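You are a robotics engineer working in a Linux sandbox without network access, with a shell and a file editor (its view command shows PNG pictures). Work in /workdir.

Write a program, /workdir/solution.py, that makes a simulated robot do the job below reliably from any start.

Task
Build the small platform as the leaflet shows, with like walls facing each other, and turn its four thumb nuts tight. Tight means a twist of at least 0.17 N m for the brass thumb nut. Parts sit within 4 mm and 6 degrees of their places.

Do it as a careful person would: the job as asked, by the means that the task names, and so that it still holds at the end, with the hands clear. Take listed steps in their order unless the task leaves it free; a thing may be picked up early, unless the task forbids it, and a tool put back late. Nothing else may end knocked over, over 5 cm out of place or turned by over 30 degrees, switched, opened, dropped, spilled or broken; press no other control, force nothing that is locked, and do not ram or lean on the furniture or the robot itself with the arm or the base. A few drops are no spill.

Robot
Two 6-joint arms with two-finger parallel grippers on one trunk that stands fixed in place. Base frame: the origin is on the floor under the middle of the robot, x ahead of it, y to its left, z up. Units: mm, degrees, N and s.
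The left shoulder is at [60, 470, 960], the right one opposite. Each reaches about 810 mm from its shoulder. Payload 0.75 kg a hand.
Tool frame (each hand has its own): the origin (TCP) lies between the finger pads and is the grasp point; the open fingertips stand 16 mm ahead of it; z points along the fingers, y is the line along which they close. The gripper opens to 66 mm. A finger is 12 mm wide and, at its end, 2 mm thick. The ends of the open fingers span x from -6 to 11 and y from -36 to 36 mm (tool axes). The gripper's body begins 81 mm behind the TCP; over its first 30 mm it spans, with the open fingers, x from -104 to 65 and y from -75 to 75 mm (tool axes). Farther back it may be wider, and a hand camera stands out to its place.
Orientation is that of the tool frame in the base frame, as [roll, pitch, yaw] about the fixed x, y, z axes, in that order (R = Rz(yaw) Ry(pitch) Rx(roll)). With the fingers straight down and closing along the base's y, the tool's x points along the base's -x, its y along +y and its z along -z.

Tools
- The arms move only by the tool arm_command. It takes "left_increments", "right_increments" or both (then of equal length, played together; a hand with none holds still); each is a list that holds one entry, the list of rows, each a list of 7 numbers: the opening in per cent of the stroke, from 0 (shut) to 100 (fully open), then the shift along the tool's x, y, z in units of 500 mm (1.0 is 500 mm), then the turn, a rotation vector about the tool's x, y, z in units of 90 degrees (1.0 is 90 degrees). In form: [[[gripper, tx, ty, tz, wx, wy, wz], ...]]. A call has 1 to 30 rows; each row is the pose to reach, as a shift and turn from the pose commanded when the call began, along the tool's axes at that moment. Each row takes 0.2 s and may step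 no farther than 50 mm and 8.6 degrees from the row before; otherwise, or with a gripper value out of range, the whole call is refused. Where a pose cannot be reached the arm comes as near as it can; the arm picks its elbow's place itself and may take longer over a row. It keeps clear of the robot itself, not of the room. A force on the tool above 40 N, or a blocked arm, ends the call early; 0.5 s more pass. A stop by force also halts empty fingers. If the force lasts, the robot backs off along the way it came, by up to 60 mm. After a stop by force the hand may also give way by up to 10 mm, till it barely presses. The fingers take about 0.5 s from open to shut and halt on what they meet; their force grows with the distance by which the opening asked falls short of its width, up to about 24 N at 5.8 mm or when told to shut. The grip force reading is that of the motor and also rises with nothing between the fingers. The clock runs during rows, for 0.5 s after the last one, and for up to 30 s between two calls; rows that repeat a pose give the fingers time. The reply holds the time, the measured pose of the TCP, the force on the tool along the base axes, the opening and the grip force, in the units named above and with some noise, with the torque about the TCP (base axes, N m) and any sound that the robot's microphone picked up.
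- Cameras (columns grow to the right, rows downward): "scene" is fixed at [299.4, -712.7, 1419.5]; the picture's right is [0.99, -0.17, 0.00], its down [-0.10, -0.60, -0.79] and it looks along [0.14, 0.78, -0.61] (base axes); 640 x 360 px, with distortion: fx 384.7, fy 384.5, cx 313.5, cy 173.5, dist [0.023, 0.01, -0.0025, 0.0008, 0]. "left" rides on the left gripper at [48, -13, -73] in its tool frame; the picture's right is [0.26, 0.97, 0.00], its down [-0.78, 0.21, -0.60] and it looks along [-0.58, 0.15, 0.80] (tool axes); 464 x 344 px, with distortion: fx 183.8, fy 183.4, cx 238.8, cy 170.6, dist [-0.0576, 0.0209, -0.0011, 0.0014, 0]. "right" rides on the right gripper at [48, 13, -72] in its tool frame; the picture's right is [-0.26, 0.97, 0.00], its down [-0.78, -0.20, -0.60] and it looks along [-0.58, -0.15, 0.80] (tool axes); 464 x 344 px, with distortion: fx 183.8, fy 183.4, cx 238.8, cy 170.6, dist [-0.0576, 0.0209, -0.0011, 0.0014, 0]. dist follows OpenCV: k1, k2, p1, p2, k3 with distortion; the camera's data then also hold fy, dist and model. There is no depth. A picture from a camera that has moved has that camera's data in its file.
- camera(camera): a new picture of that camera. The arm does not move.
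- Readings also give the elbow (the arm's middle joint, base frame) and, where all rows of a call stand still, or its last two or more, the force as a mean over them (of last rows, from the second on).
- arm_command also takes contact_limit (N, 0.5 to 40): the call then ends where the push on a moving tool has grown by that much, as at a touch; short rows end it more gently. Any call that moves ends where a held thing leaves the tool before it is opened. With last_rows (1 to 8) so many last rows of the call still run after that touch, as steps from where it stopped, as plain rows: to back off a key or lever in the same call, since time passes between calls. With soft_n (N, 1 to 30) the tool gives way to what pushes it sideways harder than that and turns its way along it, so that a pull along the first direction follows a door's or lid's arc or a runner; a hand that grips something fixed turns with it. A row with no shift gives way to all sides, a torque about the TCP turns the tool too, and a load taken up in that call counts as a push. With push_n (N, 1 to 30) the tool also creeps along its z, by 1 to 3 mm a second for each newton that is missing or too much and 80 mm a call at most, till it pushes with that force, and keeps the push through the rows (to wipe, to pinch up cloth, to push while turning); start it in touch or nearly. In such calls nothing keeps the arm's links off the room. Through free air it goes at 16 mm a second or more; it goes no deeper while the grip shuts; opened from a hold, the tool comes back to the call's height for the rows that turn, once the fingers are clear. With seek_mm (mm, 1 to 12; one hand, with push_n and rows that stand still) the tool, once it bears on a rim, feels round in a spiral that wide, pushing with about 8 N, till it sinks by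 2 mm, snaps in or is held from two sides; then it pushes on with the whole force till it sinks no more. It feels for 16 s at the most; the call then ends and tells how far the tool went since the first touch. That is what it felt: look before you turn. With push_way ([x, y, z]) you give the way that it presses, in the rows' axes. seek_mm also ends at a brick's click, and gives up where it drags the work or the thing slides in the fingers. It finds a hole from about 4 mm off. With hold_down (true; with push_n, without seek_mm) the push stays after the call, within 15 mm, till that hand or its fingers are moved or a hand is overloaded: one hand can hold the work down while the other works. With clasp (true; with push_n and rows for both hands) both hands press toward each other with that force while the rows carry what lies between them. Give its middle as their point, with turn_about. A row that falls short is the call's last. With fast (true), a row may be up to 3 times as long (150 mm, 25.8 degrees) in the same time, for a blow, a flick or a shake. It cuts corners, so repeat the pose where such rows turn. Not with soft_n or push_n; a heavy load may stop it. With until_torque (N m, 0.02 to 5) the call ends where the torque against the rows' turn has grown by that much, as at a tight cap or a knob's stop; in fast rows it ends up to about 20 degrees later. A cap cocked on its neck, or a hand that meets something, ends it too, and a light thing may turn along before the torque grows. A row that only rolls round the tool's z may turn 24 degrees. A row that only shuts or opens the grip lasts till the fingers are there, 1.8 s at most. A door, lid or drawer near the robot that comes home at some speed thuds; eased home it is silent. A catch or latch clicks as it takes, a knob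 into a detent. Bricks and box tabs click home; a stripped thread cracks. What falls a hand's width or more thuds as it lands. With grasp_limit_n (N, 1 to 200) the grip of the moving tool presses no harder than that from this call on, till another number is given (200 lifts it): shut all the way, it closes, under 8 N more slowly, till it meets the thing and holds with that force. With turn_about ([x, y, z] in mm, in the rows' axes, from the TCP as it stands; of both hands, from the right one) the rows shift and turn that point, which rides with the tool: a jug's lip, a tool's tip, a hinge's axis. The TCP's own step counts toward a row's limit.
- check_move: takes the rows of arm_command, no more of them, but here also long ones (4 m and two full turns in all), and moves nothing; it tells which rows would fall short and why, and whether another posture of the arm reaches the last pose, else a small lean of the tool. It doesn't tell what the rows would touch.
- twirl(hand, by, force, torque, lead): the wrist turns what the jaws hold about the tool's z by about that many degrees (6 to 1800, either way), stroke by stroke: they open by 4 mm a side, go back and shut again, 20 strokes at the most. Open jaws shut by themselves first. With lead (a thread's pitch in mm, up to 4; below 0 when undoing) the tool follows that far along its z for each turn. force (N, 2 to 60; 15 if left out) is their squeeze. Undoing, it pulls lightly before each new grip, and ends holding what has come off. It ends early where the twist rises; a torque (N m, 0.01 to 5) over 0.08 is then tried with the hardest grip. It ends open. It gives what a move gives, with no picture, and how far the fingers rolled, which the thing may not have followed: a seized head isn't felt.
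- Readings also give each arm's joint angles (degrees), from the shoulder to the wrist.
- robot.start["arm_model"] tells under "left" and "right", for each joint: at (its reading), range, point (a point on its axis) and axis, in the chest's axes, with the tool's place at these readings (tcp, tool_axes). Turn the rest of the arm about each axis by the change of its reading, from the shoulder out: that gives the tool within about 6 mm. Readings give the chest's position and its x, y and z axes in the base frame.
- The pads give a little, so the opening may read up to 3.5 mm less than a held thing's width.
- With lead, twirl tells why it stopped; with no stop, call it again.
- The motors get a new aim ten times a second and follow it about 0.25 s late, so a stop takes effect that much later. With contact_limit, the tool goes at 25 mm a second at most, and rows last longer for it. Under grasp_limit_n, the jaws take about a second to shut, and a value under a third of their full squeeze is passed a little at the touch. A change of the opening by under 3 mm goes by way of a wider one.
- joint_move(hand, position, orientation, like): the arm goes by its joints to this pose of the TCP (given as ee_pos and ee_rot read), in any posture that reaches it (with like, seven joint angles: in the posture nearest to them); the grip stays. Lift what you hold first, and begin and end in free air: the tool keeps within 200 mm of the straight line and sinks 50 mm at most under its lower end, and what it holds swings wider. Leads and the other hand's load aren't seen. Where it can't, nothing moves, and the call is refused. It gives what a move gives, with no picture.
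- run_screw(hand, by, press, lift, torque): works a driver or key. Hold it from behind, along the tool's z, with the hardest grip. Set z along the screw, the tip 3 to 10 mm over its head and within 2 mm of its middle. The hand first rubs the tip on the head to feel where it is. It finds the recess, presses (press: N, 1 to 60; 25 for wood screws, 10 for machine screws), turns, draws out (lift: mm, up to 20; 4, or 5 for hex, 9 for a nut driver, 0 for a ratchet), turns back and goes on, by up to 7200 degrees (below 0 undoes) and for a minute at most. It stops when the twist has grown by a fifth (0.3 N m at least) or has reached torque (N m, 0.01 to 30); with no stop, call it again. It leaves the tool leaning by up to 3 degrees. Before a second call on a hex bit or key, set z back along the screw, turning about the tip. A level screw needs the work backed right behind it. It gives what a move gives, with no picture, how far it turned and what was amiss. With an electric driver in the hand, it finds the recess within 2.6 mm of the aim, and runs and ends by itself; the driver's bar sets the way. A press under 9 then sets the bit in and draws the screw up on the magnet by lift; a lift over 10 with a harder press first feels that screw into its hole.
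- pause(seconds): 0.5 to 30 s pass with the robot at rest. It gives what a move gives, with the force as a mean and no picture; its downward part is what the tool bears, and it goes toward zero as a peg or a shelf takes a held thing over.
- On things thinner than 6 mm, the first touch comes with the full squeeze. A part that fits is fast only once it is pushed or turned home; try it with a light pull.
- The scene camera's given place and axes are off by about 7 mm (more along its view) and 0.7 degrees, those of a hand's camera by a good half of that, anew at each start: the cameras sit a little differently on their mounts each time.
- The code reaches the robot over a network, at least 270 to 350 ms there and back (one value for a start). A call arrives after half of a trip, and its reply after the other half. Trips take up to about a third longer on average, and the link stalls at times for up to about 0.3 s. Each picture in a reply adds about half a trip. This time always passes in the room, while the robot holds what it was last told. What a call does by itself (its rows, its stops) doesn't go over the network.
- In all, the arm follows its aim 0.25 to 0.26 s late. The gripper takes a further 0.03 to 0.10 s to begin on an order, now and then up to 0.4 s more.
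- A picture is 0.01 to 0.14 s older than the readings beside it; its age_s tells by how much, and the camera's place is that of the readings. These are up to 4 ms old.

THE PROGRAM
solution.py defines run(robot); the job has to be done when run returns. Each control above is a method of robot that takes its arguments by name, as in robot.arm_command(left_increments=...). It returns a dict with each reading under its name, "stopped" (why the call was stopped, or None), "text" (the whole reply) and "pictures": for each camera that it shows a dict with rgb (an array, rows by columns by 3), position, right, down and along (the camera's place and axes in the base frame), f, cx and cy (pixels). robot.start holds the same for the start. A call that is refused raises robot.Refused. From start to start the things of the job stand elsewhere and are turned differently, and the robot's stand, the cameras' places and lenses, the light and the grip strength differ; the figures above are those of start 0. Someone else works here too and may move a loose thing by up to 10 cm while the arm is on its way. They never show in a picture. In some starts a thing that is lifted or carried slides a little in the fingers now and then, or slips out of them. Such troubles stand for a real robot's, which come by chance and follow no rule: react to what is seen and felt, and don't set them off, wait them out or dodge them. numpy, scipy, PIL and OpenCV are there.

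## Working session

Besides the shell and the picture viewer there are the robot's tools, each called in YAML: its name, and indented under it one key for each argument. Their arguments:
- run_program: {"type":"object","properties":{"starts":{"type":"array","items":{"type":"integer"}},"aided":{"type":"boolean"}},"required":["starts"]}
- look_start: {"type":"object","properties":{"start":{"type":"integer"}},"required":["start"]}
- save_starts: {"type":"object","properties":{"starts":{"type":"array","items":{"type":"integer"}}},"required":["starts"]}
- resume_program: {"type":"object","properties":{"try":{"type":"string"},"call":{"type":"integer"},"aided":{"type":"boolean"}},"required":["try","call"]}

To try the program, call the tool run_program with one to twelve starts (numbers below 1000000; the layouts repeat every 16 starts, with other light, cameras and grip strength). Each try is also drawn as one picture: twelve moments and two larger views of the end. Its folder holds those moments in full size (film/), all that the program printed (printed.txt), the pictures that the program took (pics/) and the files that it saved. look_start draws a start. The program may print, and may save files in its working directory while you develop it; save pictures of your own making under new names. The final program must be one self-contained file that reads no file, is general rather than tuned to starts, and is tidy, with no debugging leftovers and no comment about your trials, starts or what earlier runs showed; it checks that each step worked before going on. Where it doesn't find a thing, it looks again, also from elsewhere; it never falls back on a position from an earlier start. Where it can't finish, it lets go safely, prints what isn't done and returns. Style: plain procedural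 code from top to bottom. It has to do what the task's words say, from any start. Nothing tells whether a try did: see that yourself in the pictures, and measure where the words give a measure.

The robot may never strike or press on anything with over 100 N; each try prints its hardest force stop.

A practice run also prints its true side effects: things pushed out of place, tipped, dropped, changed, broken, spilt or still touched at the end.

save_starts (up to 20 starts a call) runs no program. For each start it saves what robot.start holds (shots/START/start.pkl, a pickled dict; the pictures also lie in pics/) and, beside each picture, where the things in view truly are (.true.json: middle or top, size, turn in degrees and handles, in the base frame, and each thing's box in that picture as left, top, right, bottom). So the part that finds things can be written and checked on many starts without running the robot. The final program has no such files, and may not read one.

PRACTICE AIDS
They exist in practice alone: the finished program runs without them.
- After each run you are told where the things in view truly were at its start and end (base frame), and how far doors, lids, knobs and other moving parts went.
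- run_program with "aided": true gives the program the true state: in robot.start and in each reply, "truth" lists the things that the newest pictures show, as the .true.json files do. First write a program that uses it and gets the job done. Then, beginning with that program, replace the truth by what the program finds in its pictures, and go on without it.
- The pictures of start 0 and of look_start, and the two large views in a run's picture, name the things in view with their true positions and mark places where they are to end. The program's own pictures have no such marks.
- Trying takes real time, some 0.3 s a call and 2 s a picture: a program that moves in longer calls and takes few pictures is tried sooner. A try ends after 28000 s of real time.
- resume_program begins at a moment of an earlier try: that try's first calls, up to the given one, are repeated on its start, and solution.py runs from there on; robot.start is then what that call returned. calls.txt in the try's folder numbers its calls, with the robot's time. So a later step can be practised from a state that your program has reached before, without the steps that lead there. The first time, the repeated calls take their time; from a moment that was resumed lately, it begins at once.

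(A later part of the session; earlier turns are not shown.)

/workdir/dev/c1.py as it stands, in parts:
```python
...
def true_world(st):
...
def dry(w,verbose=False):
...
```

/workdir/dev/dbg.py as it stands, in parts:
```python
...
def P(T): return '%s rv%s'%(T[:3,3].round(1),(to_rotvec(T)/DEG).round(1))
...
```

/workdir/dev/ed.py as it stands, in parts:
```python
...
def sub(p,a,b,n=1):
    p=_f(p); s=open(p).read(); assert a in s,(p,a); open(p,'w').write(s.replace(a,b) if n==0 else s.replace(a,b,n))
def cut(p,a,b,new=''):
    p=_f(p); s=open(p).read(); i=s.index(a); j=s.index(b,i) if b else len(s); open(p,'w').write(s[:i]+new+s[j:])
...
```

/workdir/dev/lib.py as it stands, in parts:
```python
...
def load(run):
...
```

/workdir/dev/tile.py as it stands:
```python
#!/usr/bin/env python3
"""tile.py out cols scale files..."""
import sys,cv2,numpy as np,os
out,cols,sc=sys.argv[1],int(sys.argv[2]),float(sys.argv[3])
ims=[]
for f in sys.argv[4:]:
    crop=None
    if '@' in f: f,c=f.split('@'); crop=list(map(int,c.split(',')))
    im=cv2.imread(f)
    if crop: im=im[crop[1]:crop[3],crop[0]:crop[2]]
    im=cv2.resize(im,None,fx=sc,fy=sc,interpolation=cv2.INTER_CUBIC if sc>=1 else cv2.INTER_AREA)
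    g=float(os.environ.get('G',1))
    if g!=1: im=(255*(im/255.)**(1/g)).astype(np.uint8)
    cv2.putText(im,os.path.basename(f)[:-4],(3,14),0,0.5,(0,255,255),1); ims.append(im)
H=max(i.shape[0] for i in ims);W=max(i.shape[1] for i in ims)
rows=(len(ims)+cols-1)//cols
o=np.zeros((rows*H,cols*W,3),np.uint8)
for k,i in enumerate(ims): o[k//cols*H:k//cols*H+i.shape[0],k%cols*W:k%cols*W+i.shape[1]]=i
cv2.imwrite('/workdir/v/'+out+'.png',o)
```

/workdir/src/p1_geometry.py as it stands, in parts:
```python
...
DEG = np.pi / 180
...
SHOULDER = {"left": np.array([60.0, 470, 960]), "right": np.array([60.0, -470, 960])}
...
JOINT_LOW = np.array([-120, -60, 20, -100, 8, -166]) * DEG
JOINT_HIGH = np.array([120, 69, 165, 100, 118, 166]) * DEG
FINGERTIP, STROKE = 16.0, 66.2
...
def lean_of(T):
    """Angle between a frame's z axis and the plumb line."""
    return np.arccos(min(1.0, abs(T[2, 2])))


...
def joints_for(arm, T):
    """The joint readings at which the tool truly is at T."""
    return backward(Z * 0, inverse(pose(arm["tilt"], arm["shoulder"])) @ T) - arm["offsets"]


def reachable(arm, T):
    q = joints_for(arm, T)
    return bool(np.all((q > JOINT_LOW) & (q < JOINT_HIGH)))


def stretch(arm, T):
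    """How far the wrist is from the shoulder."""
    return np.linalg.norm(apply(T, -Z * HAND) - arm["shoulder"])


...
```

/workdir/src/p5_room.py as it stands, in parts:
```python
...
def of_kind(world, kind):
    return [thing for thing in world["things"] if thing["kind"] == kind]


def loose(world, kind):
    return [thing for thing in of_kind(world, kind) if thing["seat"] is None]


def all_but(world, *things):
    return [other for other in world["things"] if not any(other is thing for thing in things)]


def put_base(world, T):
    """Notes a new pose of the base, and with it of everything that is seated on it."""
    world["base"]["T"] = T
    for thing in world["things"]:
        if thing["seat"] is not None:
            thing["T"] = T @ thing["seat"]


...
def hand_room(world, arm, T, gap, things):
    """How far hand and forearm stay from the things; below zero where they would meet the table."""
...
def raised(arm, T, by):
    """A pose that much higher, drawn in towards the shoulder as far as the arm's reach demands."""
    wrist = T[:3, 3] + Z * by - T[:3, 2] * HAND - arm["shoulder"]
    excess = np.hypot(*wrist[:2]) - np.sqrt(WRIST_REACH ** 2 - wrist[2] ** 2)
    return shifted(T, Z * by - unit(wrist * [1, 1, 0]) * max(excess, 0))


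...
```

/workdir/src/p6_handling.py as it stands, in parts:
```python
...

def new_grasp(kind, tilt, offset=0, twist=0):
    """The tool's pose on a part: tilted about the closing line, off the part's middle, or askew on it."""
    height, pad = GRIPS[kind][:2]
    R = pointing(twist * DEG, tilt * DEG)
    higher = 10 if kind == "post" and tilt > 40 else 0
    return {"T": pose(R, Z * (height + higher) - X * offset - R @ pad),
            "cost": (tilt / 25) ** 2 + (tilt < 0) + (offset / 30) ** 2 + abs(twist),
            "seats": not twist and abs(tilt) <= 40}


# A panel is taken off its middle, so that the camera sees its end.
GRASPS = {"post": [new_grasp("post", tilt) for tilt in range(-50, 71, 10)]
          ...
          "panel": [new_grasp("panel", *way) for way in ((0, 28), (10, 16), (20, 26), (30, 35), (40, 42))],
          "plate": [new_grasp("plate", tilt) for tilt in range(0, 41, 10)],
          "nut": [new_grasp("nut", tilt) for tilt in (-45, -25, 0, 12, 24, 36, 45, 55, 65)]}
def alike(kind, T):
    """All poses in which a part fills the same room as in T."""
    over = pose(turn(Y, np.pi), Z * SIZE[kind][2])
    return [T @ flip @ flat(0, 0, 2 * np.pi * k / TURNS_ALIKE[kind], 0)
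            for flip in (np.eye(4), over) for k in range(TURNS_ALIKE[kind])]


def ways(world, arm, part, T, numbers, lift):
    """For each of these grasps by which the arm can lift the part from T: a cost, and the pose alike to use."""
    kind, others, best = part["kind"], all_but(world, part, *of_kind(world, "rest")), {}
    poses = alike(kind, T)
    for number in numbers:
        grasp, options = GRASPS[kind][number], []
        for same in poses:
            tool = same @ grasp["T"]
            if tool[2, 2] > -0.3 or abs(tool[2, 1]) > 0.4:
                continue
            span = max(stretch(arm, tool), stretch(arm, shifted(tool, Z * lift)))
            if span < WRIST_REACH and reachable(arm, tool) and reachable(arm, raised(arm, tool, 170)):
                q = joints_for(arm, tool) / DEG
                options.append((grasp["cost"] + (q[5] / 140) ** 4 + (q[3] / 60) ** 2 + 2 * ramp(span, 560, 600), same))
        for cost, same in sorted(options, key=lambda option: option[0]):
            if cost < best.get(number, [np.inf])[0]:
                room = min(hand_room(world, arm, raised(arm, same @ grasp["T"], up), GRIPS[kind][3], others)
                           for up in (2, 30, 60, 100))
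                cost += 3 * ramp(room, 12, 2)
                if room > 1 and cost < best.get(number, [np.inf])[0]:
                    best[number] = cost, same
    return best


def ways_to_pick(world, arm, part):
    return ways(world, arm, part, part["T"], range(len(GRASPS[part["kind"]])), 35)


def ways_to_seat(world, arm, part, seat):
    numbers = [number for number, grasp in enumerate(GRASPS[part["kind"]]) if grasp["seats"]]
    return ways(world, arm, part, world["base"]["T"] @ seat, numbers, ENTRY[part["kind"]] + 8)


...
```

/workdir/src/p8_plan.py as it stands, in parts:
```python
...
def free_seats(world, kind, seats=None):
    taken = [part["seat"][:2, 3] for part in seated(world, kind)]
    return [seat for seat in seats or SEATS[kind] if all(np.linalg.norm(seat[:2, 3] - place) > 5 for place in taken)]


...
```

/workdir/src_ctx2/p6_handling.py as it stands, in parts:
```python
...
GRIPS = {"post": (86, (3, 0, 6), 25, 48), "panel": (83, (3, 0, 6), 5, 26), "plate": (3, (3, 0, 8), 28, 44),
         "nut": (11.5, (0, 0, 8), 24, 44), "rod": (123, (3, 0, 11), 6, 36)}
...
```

```bash
cd /workdir && cat dev/dbg.py dev/c1.py dev/lib.py dev/build.sh dev/resume.sh dev/ed.py dev/lg.sh
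```

```text
# ---- dev hooks
import pickle, time, traceback, sys
np.set_printoptions(precision=2,suppress=True,linewidth=220)
class Spy:
    def __init__(s,robot):
        s.r=robot; s.start=robot.start; s.Refused=robot.Refused; s.n=0; s.t=robot.start.get('t',0); s.last={k:v for k,v in robot.start.items() if k not in('pictures','truth')}
        s.f=open('log.pkl','wb'); s.txt=open('log.txt','w'); s.truth=robot.start.get('truth',[]); s.truths=[s.truth]; s.tag=None
    def __getattr__(s,name):
        def f(**kw):
            r=getattr(s.r,name)(**kw); s.n+=1
            if 't' in r: s.t=r['t']; s.last={k:v for k,v in r.items() if k not in('pictures','truth')}
            if name=='camera' and 'truth' in r: s.truth=r['truth']; s.truths.append(s.truth)
            if r.get('stopped'): log('STOPPED',name,r['stopped'])
            for l in r['text'].split('\n'):
                if not l.startswith(('left','right','chest','t:','taken','stops so far')): log('TEXT',l)
            rr=dict(r); rr['pictures']={c:{k:v for k,v in p.items() if k!='rgb'} for c,p in r.get('pictures',{}).items()}
            pickle.dump(dict(n=s.n,name=name,kw=kw,r=rr,tag=s.tag),s.f); s.f.flush()
            return r
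        return f
SPY=[]
def log(*a):
    if SPY: print('[%d %.0fs]'%(SPY[0].n,SPY[0].t),*a,file=SPY[0].txt,flush=True)
    else: print(*a)
def P(T): return '%s rv%s'%(T[:3,3].round(1),(to_rotvec(T)/DEG).round(1))
def draw(shot,things,others=None,sc=2,gam=.7):
    im=(255*(shot['rgb'][...,::-1]/255.)**gam).astype(np.uint8)
    im=cv2.resize(im,None,fx=sc,fy=sc,interpolation=cv2.INTER_CUBIC)
    for c in cv2.findContours(shot['free'].astype(np.uint8),cv2.RETR_LIST,cv2.CHAIN_APPROX_SIMPLE)[0]: cv2.polylines(im,[(c*sc).astype(np.int32)],True,(255,100,0))
    for t in things:
        if t['edges'] is None: continue
        p,_=seen_edges(shot,t,things if others is None else others)
        for u in project(shot,apply(t['T'],p)): cv2.circle(im,tuple(int(x) for x in((u+.5)*sc-.5)*16),12 if sc>1.2 else 6,(0,255,0),-1,16,4)
    return im
def run(robot):
    SPY.append(Spy(robot)); t0=time.process_time()
    try: main(SPY[0])
    except Exception:
        log(traceback.format_exc()); print('CRASH',traceback.format_exc().strip().split('\n')[-1])
    log('END cpu %.0f'%(time.process_time()-t0))
def checkpoint(world,name):
    w=dict(world); w['arms']=[{k:v for k,v in a.items() if k!='robot'} for a in world['arms']]
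    w['things']=world['things']; pickle.dump(w,open('ck_%04d_%s.pkl'%(SPY[0].n,name),'wb')); log('CHECKPOINT',name)
def restore(robot,blob):
    w=pickle.loads(blob)
    for a in w['arms']: a['robot']=robot; a.setdefault('tilt',np.eye(3))
    for t in w['things']: t['edges']=EDGES.get(t['kind']); t['size']=SIZE.get(t['kind'])
    return w
def new_world_dev(robot):
    world={'arms':[new_arm(robot,n) for n in('left','right')],'things':[],'far edge':np.full(GRID.shape[1],900.)}
    for a in world['arms']: relax(a)
    return world
def snap(shot,things,others):
    if SPY:
        snap.k=getattr(snap,'k',0)+1
        cv2.imwrite('snap_%04d_%03d.jpg'%(SPY[0].n,snap.k),draw(shot,things,[o for o in others if not(len(things)==1 and o is things[0])]))
def truth_of(robot,name):
    robot.camera(camera='scene'); return [(t['centre'],t['yaw'],t['tilt']) for t in robot.truth if name in t['name']]
def resumed(robot):
    w=restore(robot,BLOB); return w
def true_place(thing):
    if not SPY: return ''
    key={'post':'post','panel':'wall','plate':'top plate','nut':'nut','base':'platform base'}[thing['kind']]
    c=[t for t in SPY[0].truth if key in t['name']]
    if not c: return 'T?'
    m=middle_of(thing); t=min(c,key=lambda t:np.linalg.norm(m-t['centre'])); d=m-t['centre']
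    return 'T(%.1f %.1f %.1f y%d t%d)'%(d[0],d[1],d[2] if key!='platform base' else 0,t['yaw'],t['tilt'])
# kinematic dry run of the planner on the true layouts
exec(open('/workdir/dev/lib.py').read())
def true_world(st):
    truth={}
    for f in glob.glob(f'/workdir/shots/{st}/**/*.true.json',recursive=True):
        d=json.load(open(f)); d=d['things'] if isinstance(d,dict) else d
        for t in d: truth[t['name'],tuple(t['centre'])]=t
    rb=Fake(); rb.start=pickle.load(open(f'/workdir/shots/{st}/start.pkl','rb'))
    w={'arms':[new_arm(rb,n) for n in('left','right')],'things':[],'far edge':np.full(GRID.shape[1],900.)}
    for t in truth.values():
        n=t['name']; x,y,z=t['centre']; a=t['yaw']*DEG
        if 'base' in n: w['base']=new_thing('base',flat(x,y,a)); w['things']+=[w['base']]+[new_thing("rod",None,seat=pose(np.eye(3),c*ROD_AT)) for c in CORNERS]
        elif 'post' in n: w['things'].append(new_thing('post',flat(x,y,a)))
        elif 'nut' in n: w['things'].append(new_thing('nut',flat(x,y,0)))
        elif 'wall' in n: w['things'].append(new_thing('panel',flat(x,y,a,748),colour=n.split()[0]))
        elif 'rack' in n: w['things'].append(new_thing('rack',flat(x,y,a+90*DEG)))
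        elif 'top plate' in n: w['things']+=[new_thing('plate',flat(x,y,a+90*DEG,756)),new_thing('rest',flat(x,y,a+90*DEG))]
    put_base(w,w['base']['T'])
    w['near edge']=np.full(GRID.shape[1],min(340,min(t['T'][0,3] for t in w['things'])-45))
    return w
def dry(w,verbose=False):
    g=globals(); out=[]
    g['log']=(lambda *a:print('    ',*a)) if verbose else (lambda *a:None)
    def pick(world,arm,part,T,n): arm['part']=part; arm['n']=n; arm['from']=T
    def tl(arm): return round(lean_of(GRASPS[arm['part']['kind']][arm['n']]['T'])/DEG)
    def put_down(world,arm,T): out.append('shift %s%s%d(%d,%d>%d,%d)'%(arm['part']['kind'][0],arm['name'][0].upper(),tl(arm),*arm['from'][:2,3],*T[:2,3])); arm['part']['T']=T
    def seat_part(world,arm,seat): out.append('%s%s%d'%(arm['part']['kind'][:2],arm['name'][0].upper(),tl(arm))); arm['part']['seat']=seat; put_base(world,world['base']['T'])
    def pull(world,way,goal): out.append('PULL%s>(%d,%d,%d)'%([int(np.linalg.norm(d)) for d in np.diff(way,axis=0)],*goal[:2,3],wrap(yaw_of(goal),90*DEG)/DEG)); put_base(world,goal)
    def tighten(world,nut):
        arm=nearest_free_arm(world,nut['T'][:3,3]); out.append('t%d'%round(lean_of(hand_on(arm,middle_of(nut),[1,0,12]))/DEG)); nut['twist']=.25
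    g.update(pick=pick,put_down=put_down,seat_part=seat_part,pull=pull,tighten=tighten)
    try:
        for _ in range(60):
            if not advance(w): break
        else: out.append('LOOP')
    except Trouble as e: out.append('TROUBLE %s'%e)
    return ' '.join(out)
if __name__=='__main__':
    for st in sys.argv[1:]:
        t=time.time(); print(st,dry(true_world(st),len(sys.argv)==2),'%.0fs'%(time.time()-t),flush=True)
import os; os.environ['OPENBLAS_NUM_THREADS']='1'
import glob,pickle,json,sys,time
for f in sorted(glob.glob('/workdir/src/p[0-9]*.py'))+['/workdir/dev/dbg.py']: exec(compile(open(f).read(),f,'exec'))
def calls(run):
    out=[]
    with open(f'/workdir/runs/{run}/log.pkl','rb') as f:
        while True:
            try: out.append(pickle.load(f))
            except EOFError: break
    pics=sorted((p for p in glob.glob(f'/workdir/runs/{run}/pics/*.png') if '/000_' not in p),key=lambda p:int(os.path.basename(p).split('_')[0]))
    for c,p in zip([c for c in out if c['name']=='camera'],pics): c['file']=p
    return out
class Fake: pass
def load(run):
    cs=calls(run); rb=Fake(); rb.start=cs[0]['r']
    arms={n:new_arm(rb,n) for n in('left','right')}; shots=[]; truth={}
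    for c in cs:
        if 't' in c['r']:
            for a in arms.values(): take_readings(a,c['r'])
        if c['name']=='camera':
            cam=c['kw']['camera']
            for t in c['r'].get('truth',[]): truth[t['name'],tuple(t['centre'])]=t
            if cam!='scene':
                s=new_shot(arms[cam],dict(c['r']['pictures'][cam],rgb=cv2.imread(c['file'])[...,::-1].copy())); s['tag']=c['tag']; s['file']=c['file']; shots.append(s)
    return list(arms.values()),shots,list(truth.values())
def sheet(name,ims,cols=4):
    H=max(i.shape[0] for i in ims);W=max(i.shape[1] for i in ims); rows=(len(ims)+cols-1)//cols
    o=np.zeros((rows*H,cols*W,3),np.uint8)
    for k,i in enumerate(ims): o[k//cols*H:k//cols*H+i.shape[0],k%cols*W:k%cols*W+i.shape[1]]=i if i.ndim==3 else i[...,None]
    cv2.imwrite('/workdir/v/'+name+'.png',o)
def loadcal(st):
    arms,shots,truth=load('010_start%s'%st); cal,B=pickle.load(open(f'/workdir/runs/010_start{st}/cal.pkl','rb'))
    for a,(o,s,m) in zip(arms,cal): a.update(offsets=o,shoulder=s,mount=m)
    for s in shots: place_shot(s); mask_fingers(s)
    return arms,shots,truth,new_thing('base',B)
def show(arms):
    for a in arms:
        n=new_arm(a['robot'],a['name']); print('   ',a['name'],a['offsets']/DEG,a['shoulder']-SHOULDER[a['name']],a['mount'][:3,3]-n['mount'][:3,3],to_rotvec(a['mount']@inverse(n['mount']))/DEG)
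def series(run,name):
    """commanded joints, read joints, joint torques per call"""
    side=1 if name=='right' else -1; sh=SHOULDER[name]; C=None; out=[]
    for c in calls(run):
        kw,r=c['kw'],c['r']
        if c['name']=='joint_move' and kw['hand']==name: C=pose(Rotation.from_euler('xyz',kw['orientation'],degrees=True).as_matrix(),kw['position'])
        elif name+'_increments' in kw and C is not None:
            row=np.array(kw[name+'_increments'][0][-1]); C=C@pose(from_rotvec(row[4:]*90*DEG),row[1:4]*500)
        if 't' not in r or C is None: continue
        q=np.delete(r[name+'_joint angles'],2)*[side,1,1,side,1,side]*DEG; T=forward(sh,q)
        J=np.array([np.r_[(forward(sh,q+e)[:3,3]-T[:3,3])/1000,to_rotvec(forward(sh,q+e)@inverse(T))] for e in np.eye(6)*1e-5])*1e5
        out.append((backward(sh,C)/DEG,q/DEG,J@np.r_[r[name+'_wrist_force'],r[name+'_ft_torque']]))
    return [np.array(v) for v in zip(*out)]
def plot(name,panels,W=1500,H=190):
    ims=[]
    for curves in panels:
        im=np.full((H,W,3),255,np.uint8); lo=min(np.min(c) for c in curves); hi=max(np.max(c) for c in curves)+1e-9
        for c,col in zip(curves,[(255,0,0),(0,0,255),(0,160,0),(0,0,0)]):
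            p=np.c_[np.linspace(60,W-5,len(c)),H-8-(np.array(c)-lo)/(hi-lo)*(H-16)]; cv2.polylines(im,[p.astype(np.int32)],False,col,1,16)
        cv2.putText(im,'%.2f'%hi,(2,14),0,.45,(0,0,0)); cv2.putText(im,'%.2f'%lo,(2,H-5),0,.45,(0,0,0)); im[-1]=0; ims.append(im)
    sheet(name,ims,1)
_cache={}
def world_at(run,n):
    cks=sorted(glob.glob(f'/workdir/runs/{run}/ck_*.pkl')); ck=[c for c in cks if int(os.path.basename(c)[3:7])<=n][-1]
    return restore(Fake(),open(ck,'rb').read())
def shot_at(run,n,world):
    if run not in _cache: _cache[run]=calls(run)
    cs=_cache[run]; c=[c for c in cs if c['n']==n][0]; before=[b for b in cs if b['n']<n and 't' in b['r']][-1]
    cam=c['kw']['camera']; arm=[a for a in world['arms'] if a['name']==cam][0]; take_readings(arm,before['r'])
    s=new_shot(arm,dict(c['r']['pictures'][cam],rgb=cv2.imread(c['file'])[...,::-1].copy())); s['truth']=c['r'].get('truth',[]); s['n']=n
    return s
def lines(run,pat):
    import re
    return [(int(l[1:].split()[0]),l.strip()) for l in open(f'/workdir/runs/{run}/log.txt') if l[0]=='[' and re.search(pat,l)]
#!/bin/sh
# build.sh [dev files...]
cd /workdir && cat src/p[0-9]*.py "$@" > solution.py && python3 -c "import ast;ast.parse(open('solution.py').read())" && wc -l solution.py
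#!/bin/sh
# resume.sh checkpoint files...
cd /workdir && ck=$1 && shift && python3 -c "
import zlib,base64,sys
print('import zlib,base64\nBLOB=zlib.decompress(base64.b64decode(%r))'%base64.b64encode(zlib.compress(open('$ck','rb').read())))" > dev/blob.py && dev/build.sh dev/dbg.py dev/blob.py "$@"
import os; os.chdir('/workdir')
def sub(p,a,b,n=1):
    p=_f(p); s=open(p).read(); assert a in s,(p,a); open(p,'w').write(s.replace(a,b) if n==0 else s.replace(a,b,n))
def cut(p,a,b,new=''):
    p=_f(p); s=open(p).read(); i=s.index(a); j=s.index(b,i) if b else len(s); open(p,'w').write(s[:i]+new+s[j:])
def _f(p):
    import glob
    return glob.glob('src/p%s_*.py'%p)[0] if isinstance(p,int) else p
#!/bin/sh
# lg.sh run from to
awk -v a=$2 -v b=$3 '{n=substr($1,2)+0} n>=a && n<=b' /workdir/runs/$1/log.txt | grep -v -E "CHECKPOINT|nudge|awkward${4:+|$4}" | sed 's/np.float64//g; s/  */ /g; s/\[ /[/g; s/ \]/]/g; s/ [0-9]*s\]/]/' | cut -c1-170
```

```bash
cd /workdir && cat > dev/c3.py <<'EOF'
exec(open('/workdir/dev/c1.py').read().split("if __name__")[0])
w=true_world(sys.argv[1])
for t in w['things']:
    if t['kind']!='rod': print(t['kind'],P(t['T']))
print(dry(w))
for part in loose(w,'panel'):
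    print(P(part['T']))
    for a in w['arms']:
        print(a['name'],{n:round(c,1) for n,(c,_) in ways_to_pick(w,a,part).items()})
        for s in free_seats(w,'panel'): print('   seat',{n:round(c,1) for n,(c,_) in ways_to_seat(w,a,part,s).items()})
EOF
python3 dev/c3.py 13
```

```text
base [505.  -6. 740.] rv[  0.   0. 180.]
post [ 480. -211.  740.] rv[  0.   0. -89.]
post [678.  56. 740.] rv[  -0.   -0. -178.]
post [ 565. -148.  740.] rv[ 0.  0. 55.]
post [ 319. -222.  740.] rv[  -0.   -0. -122.]
panel [571. 257. 748.] rv[ 0.  0. 30.]
panel [591. 222. 748.] rv[ 0.  0. 30.]
panel [631. 153. 748.] rv[ 0.  0. 30.]
panel [611. 187. 748.] rv[ 0.  0. 30.]
plate [ 486. -386.  756.] rv[ 0.  0. 19.]
rest [ 486. -386.  740.] rv[ 0.  0. 19.]
nut [383. 162. 740.] rv[0. 0. 0.]
nut [351. 371. 740.] rv[0. 0. 0.]
nut [ 525. -197.  740.] rv[0. 0. 0.]
nut [ 600. -210.  740.] rv[0. 0. 0.]
rack [601. 205. 740.] rv[ 0.  0. 30.]
shift nL0(383,162>390,260) shift nR45(525,-197>590,-520) PULL[20, 264]>(366,54,0) shift pL60(678,56>530,360) PULL[26, 24]>(381,16,-12) poR0 poR10 poL10 poR30 paL10 paL20 paL10 TROUBLE no panel is to be had for the next step
[631. 153. 748.] rv[ 0.  0. 30.]
left {4: np.float64(6.4)}
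   seat {2: np.float64(4.1), 3: np.float64(6.2)}
right {}
   seat {1: np.float64(2.1), 2: np.float64(3.1), 3: np.float64(6.0)}
```

```bash
cd /workdir && python3 - <<'EOF'
exec(open('dev/ed.py').read())
sub(6,'def new_grasp(kind, tilt, offset=0, twist=0):','def new_grasp(kind, tilt, offset=0, higher=0, twist=0):')
sub(6,'''    higher = 10 if kind == "post" and tilt > 40 else 0
''','')
cut(6,'# A panel is taken off its middle','          "plate": [new_grasp','''# A panel is taken off its middle, so that the camera sees its end, but no farther than the posts allow.
GRASPS = {"post": [new_grasp("post", tilt) for tilt in range(-50, 41, 10)]
          + [new_grasp("post", tilt, 0, 10, twist) for tilt in (50, 60, 70) for twist in (-14, -7, 0, 7, 14)],
          "panel": [new_grasp("panel", *way) for way in ((0, 28), (10, 16), (20, 24), (30, 22, 3), (40, 18, 8))],
''')
sub(6,'''                room = min(hand_room(world, arm, raised(arm, same @ grasp["T"], up), GRIPS[kind][3], others)
                           for up in (2, 30, 60, 100))''','''                room = min(hand_room(world, arm, raised(arm, same @ grasp["T"], up), gap, others)
                           for up, gap in ((2, shut), (2, opened), (30, opened), (60, opened), (100, opened)))''')
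sub(6,'''    poses = alike(kind, T)
''','''    poses, (shut, opened) = alike(kind, T), GRIPS[kind][2:]
''')
sub('dev/c1.py',"    put_base(w,w['base']['T'])\n","    put_base(w,w['base']['T'])\n    for a in w['arms']: a['shoulder']+=float(os.environ.get('BACK',0))*np.array([-.8,-.6*a['side'],0])\n")
EOF
python3 dev/c3.py 13 | tail -6; BACK=10 python3 dev/c3.py 13 | tail -6
```

```text
nut [383. 162. 740.] rv[0. 0. 0.]
nut [351. 371. 740.] rv[0. 0. 0.]
nut [ 525. -197.  740.] rv[0. 0. 0.]
nut [ 600. -210.  740.] rv[0. 0. 0.]
rack [601. 205. 740.] rv[ 0.  0. 30.]
shift nL0(383,162>390,260) shift nR45(525,-197>590,-520) PULL[205, 79]>(364,55,0) shift pL60(678,56>530,360) PULL[26, 26]>(380,14,-12) poR0 poR10 poL20 poR30 paL10 paL20 paL10 paL40 plR10 nuR0 nuL0 nuR12 nuL12 t0 t0 t0 t0
   seat {2: np.float64(4.3), 3: np.float64(4.3), 4: np.float64(5.5)}
right {}
   seat {0: np.float64(0.9), 1: np.float64(0.5), 2: np.float64(3.0), 3: np.float64(5.0), 4: np.float64(6.9)}
   seat {0: np.float64(0.9), 1: np.float64(0.5), 2: np.float64(2.9), 3: np.float64(4.7), 4: np.float64(6.2)}
   seat {0: np.float64(0.9), 1: np.float64(0.5), 2: np.float64(2.9), 3: np.float64(4.7), 4: np.float64(6.2)}
   seat {0: np.float64(0.9), 1: np.float64(0.5), 2: np.float64(2.9), 3: np.float64(4.9), 4: np.float64(7.1)}
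```

```bash
cd /workdir && BACK=10 python3 dev/c3.py 13 | grep -v seat | tail -14; python3 - <<'EOF'
exec(open('/workdir/dev/lib.py').read())
for r in sorted(glob.glob('/workdir/runs/02[23]*')):
    c=sorted(glob.glob(r+'/ck_*'))
    if c:
        w=pickle.load(open(c[0],'rb')); print(r[-12:],[a['shoulder']-SHOULDER[a['name']] for a in w['arms']])
EOF
```

```text
rack [601. 205. 740.] rv[ 0.  0. 30.]
shift pR0(319,-222>590,-520) shift pR0(480,-211>350,-280) shift pR20(565,-148>370,-520) PULL[107, 82]>(367,-124,1) poR0 poR0 poR0 TROUBLE no post is to be had for the next step
[571. 257. 748.] rv[ 0.  0. 30.]
left {0: np.float64(1.4), 1: np.float64(1.3), 2: np.float64(2.8), 3: np.float64(3.9), 4: np.float64(5.3)}
right {}
[591. 222. 748.] rv[ 0.  0. 30.]
left {0: np.float64(3.0), 1: np.float64(2.2), 2: np.float64(2.7), 3: np.float64(3.9), 4: np.float64(5.2)}
right {}
[631. 153. 748.] rv[ 0.  0. 30.]
left {}
right {}
[611. 187. 748.] rv[ 0.  0. 30.]
left {2: np.float64(4.5), 3: np.float64(4.9), 4: np.float64(5.6)}
right {}
s/022_start0 [array([1.13, 2.13, 2.18]), array([-0.42, -1.92,  3.93])]
s/022_start1 [array([0.55, 1.74, 2.37]), array([-1.04, -0.83,  1.21])]
/022_start13 [array([ 2.44, -1.31,  2.02]), array([-1.96,  0.15, -2.14])]
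s/022_start4 [array([ 0.05, -0.56,  2.67]), array([0.12, 0.33, 0.34])]
/023_start18 [array([0.44, 0.94, 1.52]), array([-0.16, -0.27,  0.08])]
/023_start19 [array([-1.07,  1.4 ,  0.65]), array([ 1.49, -1.83,  0.84])]
/023_start21 [array([-1.12, -1.97,  0.49]), array([ 0.67,  1.15, -1.28])]
/023_start22 [array([ 1.49, -0.27,  0.87]), array([-0.54, -0.39,  0.13])]
/023_start23 [array([-1.84, -0.59,  0.56]), array([ 1.24,  1.12, -0.26])]
/023_start24 [array([-0.26,  0.06,  2.21]), array([0.41, 0.26, 0.61])]
/023_start25 [array([-0.62,  1.63, -1.16]), array([ 0.31, -2.17,  2.4 ])]
/023_start26 [array([-0.33,  2.88,  0.57]), array([ 1.07, -2.72,  1.17])]
/023_start27 [array([ 0.41, -0.81,  0.21]), array([-0.54,  1.49,  0.5 ])]
/023_start28 [array([0.44, 2.5 , 0.72]), array([ 0.4 , -2.24,  0.08])]
/023_start30 [array([-1.29,  1.08,  0.27]), array([ 1.53, -1.06, -0.39])]
/023_start31 [array([0.67, 0.23, 0.13]), array([-0.1 , -1.24,  0.16])]
```

```bash
cd /workdir && python3 - <<'EOF'
exec(open('/workdir/dev/c1.py').read().split("if __name__")[0])
for st in (18,19,21,22,23,24,25,26,27,28,30,31):
    w0=true_world(st-16); w=pickle.load(open(sorted(glob.glob(f'/workdir/runs/023_start{st}/ck_*'))[0],'rb'))
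    print(st,[ (k,(of_kind(w,k)[0]['T']-of_kind(w0,k)[0]['T'])[:2,3].round().tolist()) for k in('base','rack','plate')])
EOF
```

```text
18 [('base', [1.0, -1.0]), ('rack', [1.0, -2.0]), ('plate', [0.0, -1.0])]
19 [('base', [-5.0, 1.0]), ('rack', [-4.0, 1.0]), ('plate', [-5.0, 1.0])]
21 [('base', [5.0, 3.0]), ('rack', [4.0, 1.0]), ('plate', [6.0, 3.0])]
22 [('base', [-6.0, 0.0]), ('rack', [-6.0, 1.0]), ('plate', [-5.0, 1.0])]
23 [('base', [1.0, -2.0]), ('rack', [3.0, -3.0]), ('plate', [-2.0, -2.0])]
24 [('base', [-5.0, 0.0]), ('rack', [-4.0, 0.0]), ('plate', [-5.0, 0.0])]
25 [('base', [-1.0, 3.0]), ('rack', [-1.0, 2.0]), ('plate', [0.0, 3.0])]
26 [('base', [0.0, 1.0]), ('rack', [2.0, 1.0]), ('plate', [-1.0, 1.0])]
27 [('base', [3.0, -3.0]), ('rack', [3.0, -5.0]), ('plate', [2.0, -2.0])]
28 [('base', [-2.0, -2.0]), ('rack', [0.0, -3.0]), ('plate', [-4.0, -1.0])]
30 [('base', [-1.0, 3.0]), ('rack', [-0.0, 4.0]), ('plate', [1.0, 3.0])]
31 [('base', [-5.0, 3.0]), ('rack', [-6.0, 3.0]), ('plate', [-2.0, 3.0])]
```

```bash
cd /workdir && cat > dev/c4.py <<'EOF'
exec(open('/workdir/dev/c1.py').read().split("if __name__")[0])
w=true_world(13); part=[p for p in loose(w,'post') if p['T'][0,3]>670][0]; arm=w['arms'][0]
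for n,g in enumerate(GRASPS['post']):
    for same in alike('post',part['T'])[:4]:
        tool=same@g['T']
        if stretch(arm,tool)<612: print(n,round(lean_of(g['T'])/DEG),round(g['cost']),round(stretch(arm,tool)),(joints_for(arm,tool)/DEG).round(),reachable(arm,raised(arm,tool,170)),[round(hand_room(w,arm,raised(arm,tool,up),48,all_but(w,part)),1) for up in(2,30)])
EOF
BACK=10 python3 dev/c4.py
```

```text
15 60 20 594 [-40.  70.  34.  54.  30. -65.] True [np.float64(-10.2), np.float64(-10.2)]
16 60 13 606 [-42.  81.  13.  49.  44. -60.] True [np.float64(-12.3), np.float64(-11.9)]
20 70 22 583 [-41.  69.  43.  89.  27. -99.] True [np.float64(-15.2), np.float64(-8.7)]
21 70 15 596 [-43.  74.  32.  78.  36. -91.] True [np.float64(-22.3), np.float64(-5.3)]
22 70 8 612 [-45.  84.  11.  68.  47. -79.] True [np.float64(-19.4), np.float64(-5.0)]
```

```bash
cd /workdir && BACK=0 python3 dev/c4.py; BACK=5 python3 dev/c4.py; ls shots/13 shots/13/*; python3 dev/tile.py t 1 2 shots/13/pics/*scene.png 2>&1 | tail -1
```

```text
10 50 18 602 [-39.  72.  24.  32.  42. -43.] True [np.float64(-11.4), np.float64(-9.2)]
15 60 20 584 [-40.  66.  42.  60.  28. -72.] True [np.float64(-10.2), np.float64(-10.2)]
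16 60 13 596 [-42.  71.  32.  58.  38. -72.] True [np.float64(-6.2), np.float64(-6.2)]
17 60 6 610 [-44.  81.  11.  53.  51. -67.] True [np.float64(-4.7), np.float64(-5.1)]
20 70 22 573 [ -41.   66.   49.   95.   27. -106.] True [np.float64(-15.2), np.float64(-8.7)]
21 70 15 586 [-43.  70.  41.  84.  36. -98.] True [np.float64(-22.3), np.float64(-5.3)]
22 70 8 602 [-45.  78.  25.  74.  45. -88.] True [np.float64(-21.5), np.float64(-9.0)]
10 50 18 607 [-39.  79.  11.  29.  47. -39.] True [np.float64(-9.4), np.float64(-7.4)]
15 60 20 589 [-40.  68.  38.  57.  29. -69.] True [np.float64(-10.2), np.float64(-10.2)]
16 60 13 601 [-42.  74.  26.  55.  40. -68.] True [np.float64(-8.7), np.float64(-8.2)]
20 70 22 578 [ -41.   68.   46.   92.   27. -103.] True [np.float64(-15.2), np.float64(-8.7)]
21 70 15 591 [-43.  72.  37.  82.  36. -95.] True [np.float64(-22.3), np.float64(-5.3)]
22 70 8 607 [-45.  85.  11.  68.  47. -79.] True [np.float64(-21.3), np.float64(-8.4)]
shots/13/start.pkl

shots/13:
pics
start.pkl

shots/13/pics:
000_left.json
000_left.png
000_left.true.json
000_right.json
000_right.png
000_right.true.json
000_scene.json
000_scene.png
000_scene.true.json
```

```bash
cd /workdir && sed -i 's/^for n,g in enumerate/put_base(w,flat(367,-124))\nfor n,g in enumerate/' dev/c4.py && BACK=0 python3 dev/c4.py; echo; BACK=7 python3 dev/c4.py
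```

```text
10 50 18 602 [-39.  72.  24.  32.  42. -43.] True [np.float64(15.7), np.float64(27.9)]
15 60 20 584 [-40.  66.  42.  60.  28. -72.] True [np.float64(11.0), np.float64(20.7)]
16 60 13 596 [-42.  71.  32.  58.  38. -72.] True [np.float64(12.2), np.float64(31.4)]
17 60 6 610 [-44.  81.  11.  53.  51. -67.] True [np.float64(10.0), np.float64(29.0)]
20 70 22 573 [ -41.   66.   49.   95.   27. -106.] True [np.float64(-4.1), np.float64(18.7)]
21 70 15 586 [-43.  70.  41.  84.  36. -98.] True [np.float64(-2.1), np.float64(23.5)]
22 70 8 602 [-45.  78.  25.  74.  45. -88.] True [np.float64(-0.9), np.float64(25.0)]

10 50 18 609 [-39.  79.  11.  29.  47. -39.] True [np.float64(11.3), np.float64(25.0)]
15 60 20 591 [-40.  69.  36.  56.  30. -67.] True [np.float64(11.0), np.float64(20.7)]
16 60 13 603 [-42.  76.  23.  53.  41. -66.] True [np.float64(10.7), np.float64(28.7)]
20 70 22 580 [ -41.   68.   45.   91.   27. -102.] True [np.float64(-4.1), np.float64(18.7)]
21 70 15 593 [-43.  73.  35.  80.  36. -93.] True [np.float64(-2.1), np.float64(23.5)]
22 70 8 609 [-45.  85.  11.  68.  47. -79.] True [np.float64(-4.4), np.float64(21.7)]
```

View /workdir/v/t.png

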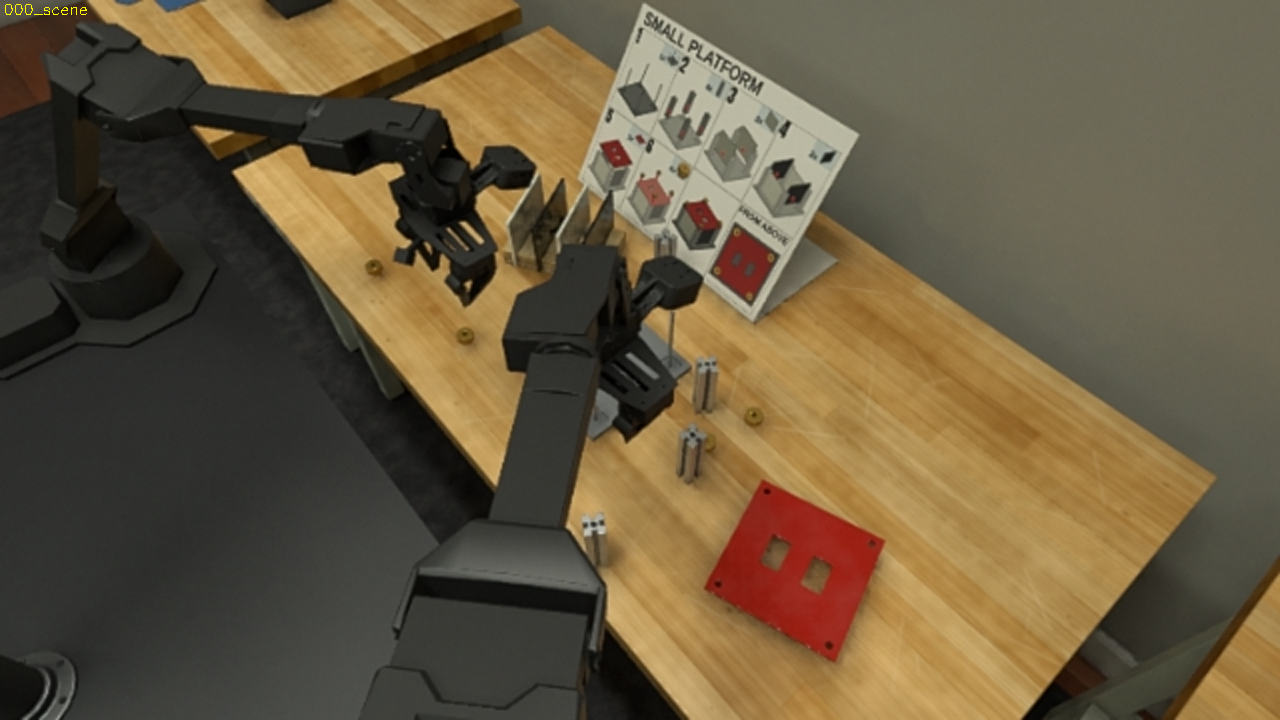

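```bash
cd /workdir && python3 -c "
import pickle
s=pickle.load(open('shots/13/start.pkl','rb'))
m=s['arm_model']['left']
print([j['range'] for j in m['joints']] if 'joints' in m else m.keys())"; sed -i 's/JOINT_HIGH = np.array(\[120, 69,/JOINT_HIGH = np.array([120, 71,/' src/p1_geometry.py; dev/build.sh dev/dbg.py; df -h /workdir | tail -1
```

```text
dict_keys(['at', 'range', 'point', 'axis', 'slides', 'tcp', 'tool_axes'])
1881 solution.py
/dev/vda        252G  2.7G   79G   4% /
```

```bash
cd /workdir && python3 -c "
import pickle
s=pickle.load(open('shots/13/start.pkl','rb'))
print(s['arm_model']['left']['range'],s['arm_model']['left']['at'])"
```

```text
[[-175.0, 175.0], [-104.0, 70.0], [0.0, 0.0], [2.0, 178.0], [-175.0, 175.0], [-105.0, 126.0], [-175.0, 175.0]] [55.1, 31.7, 0.0, 57.92, 0.13, 91.79, 54.81]
```

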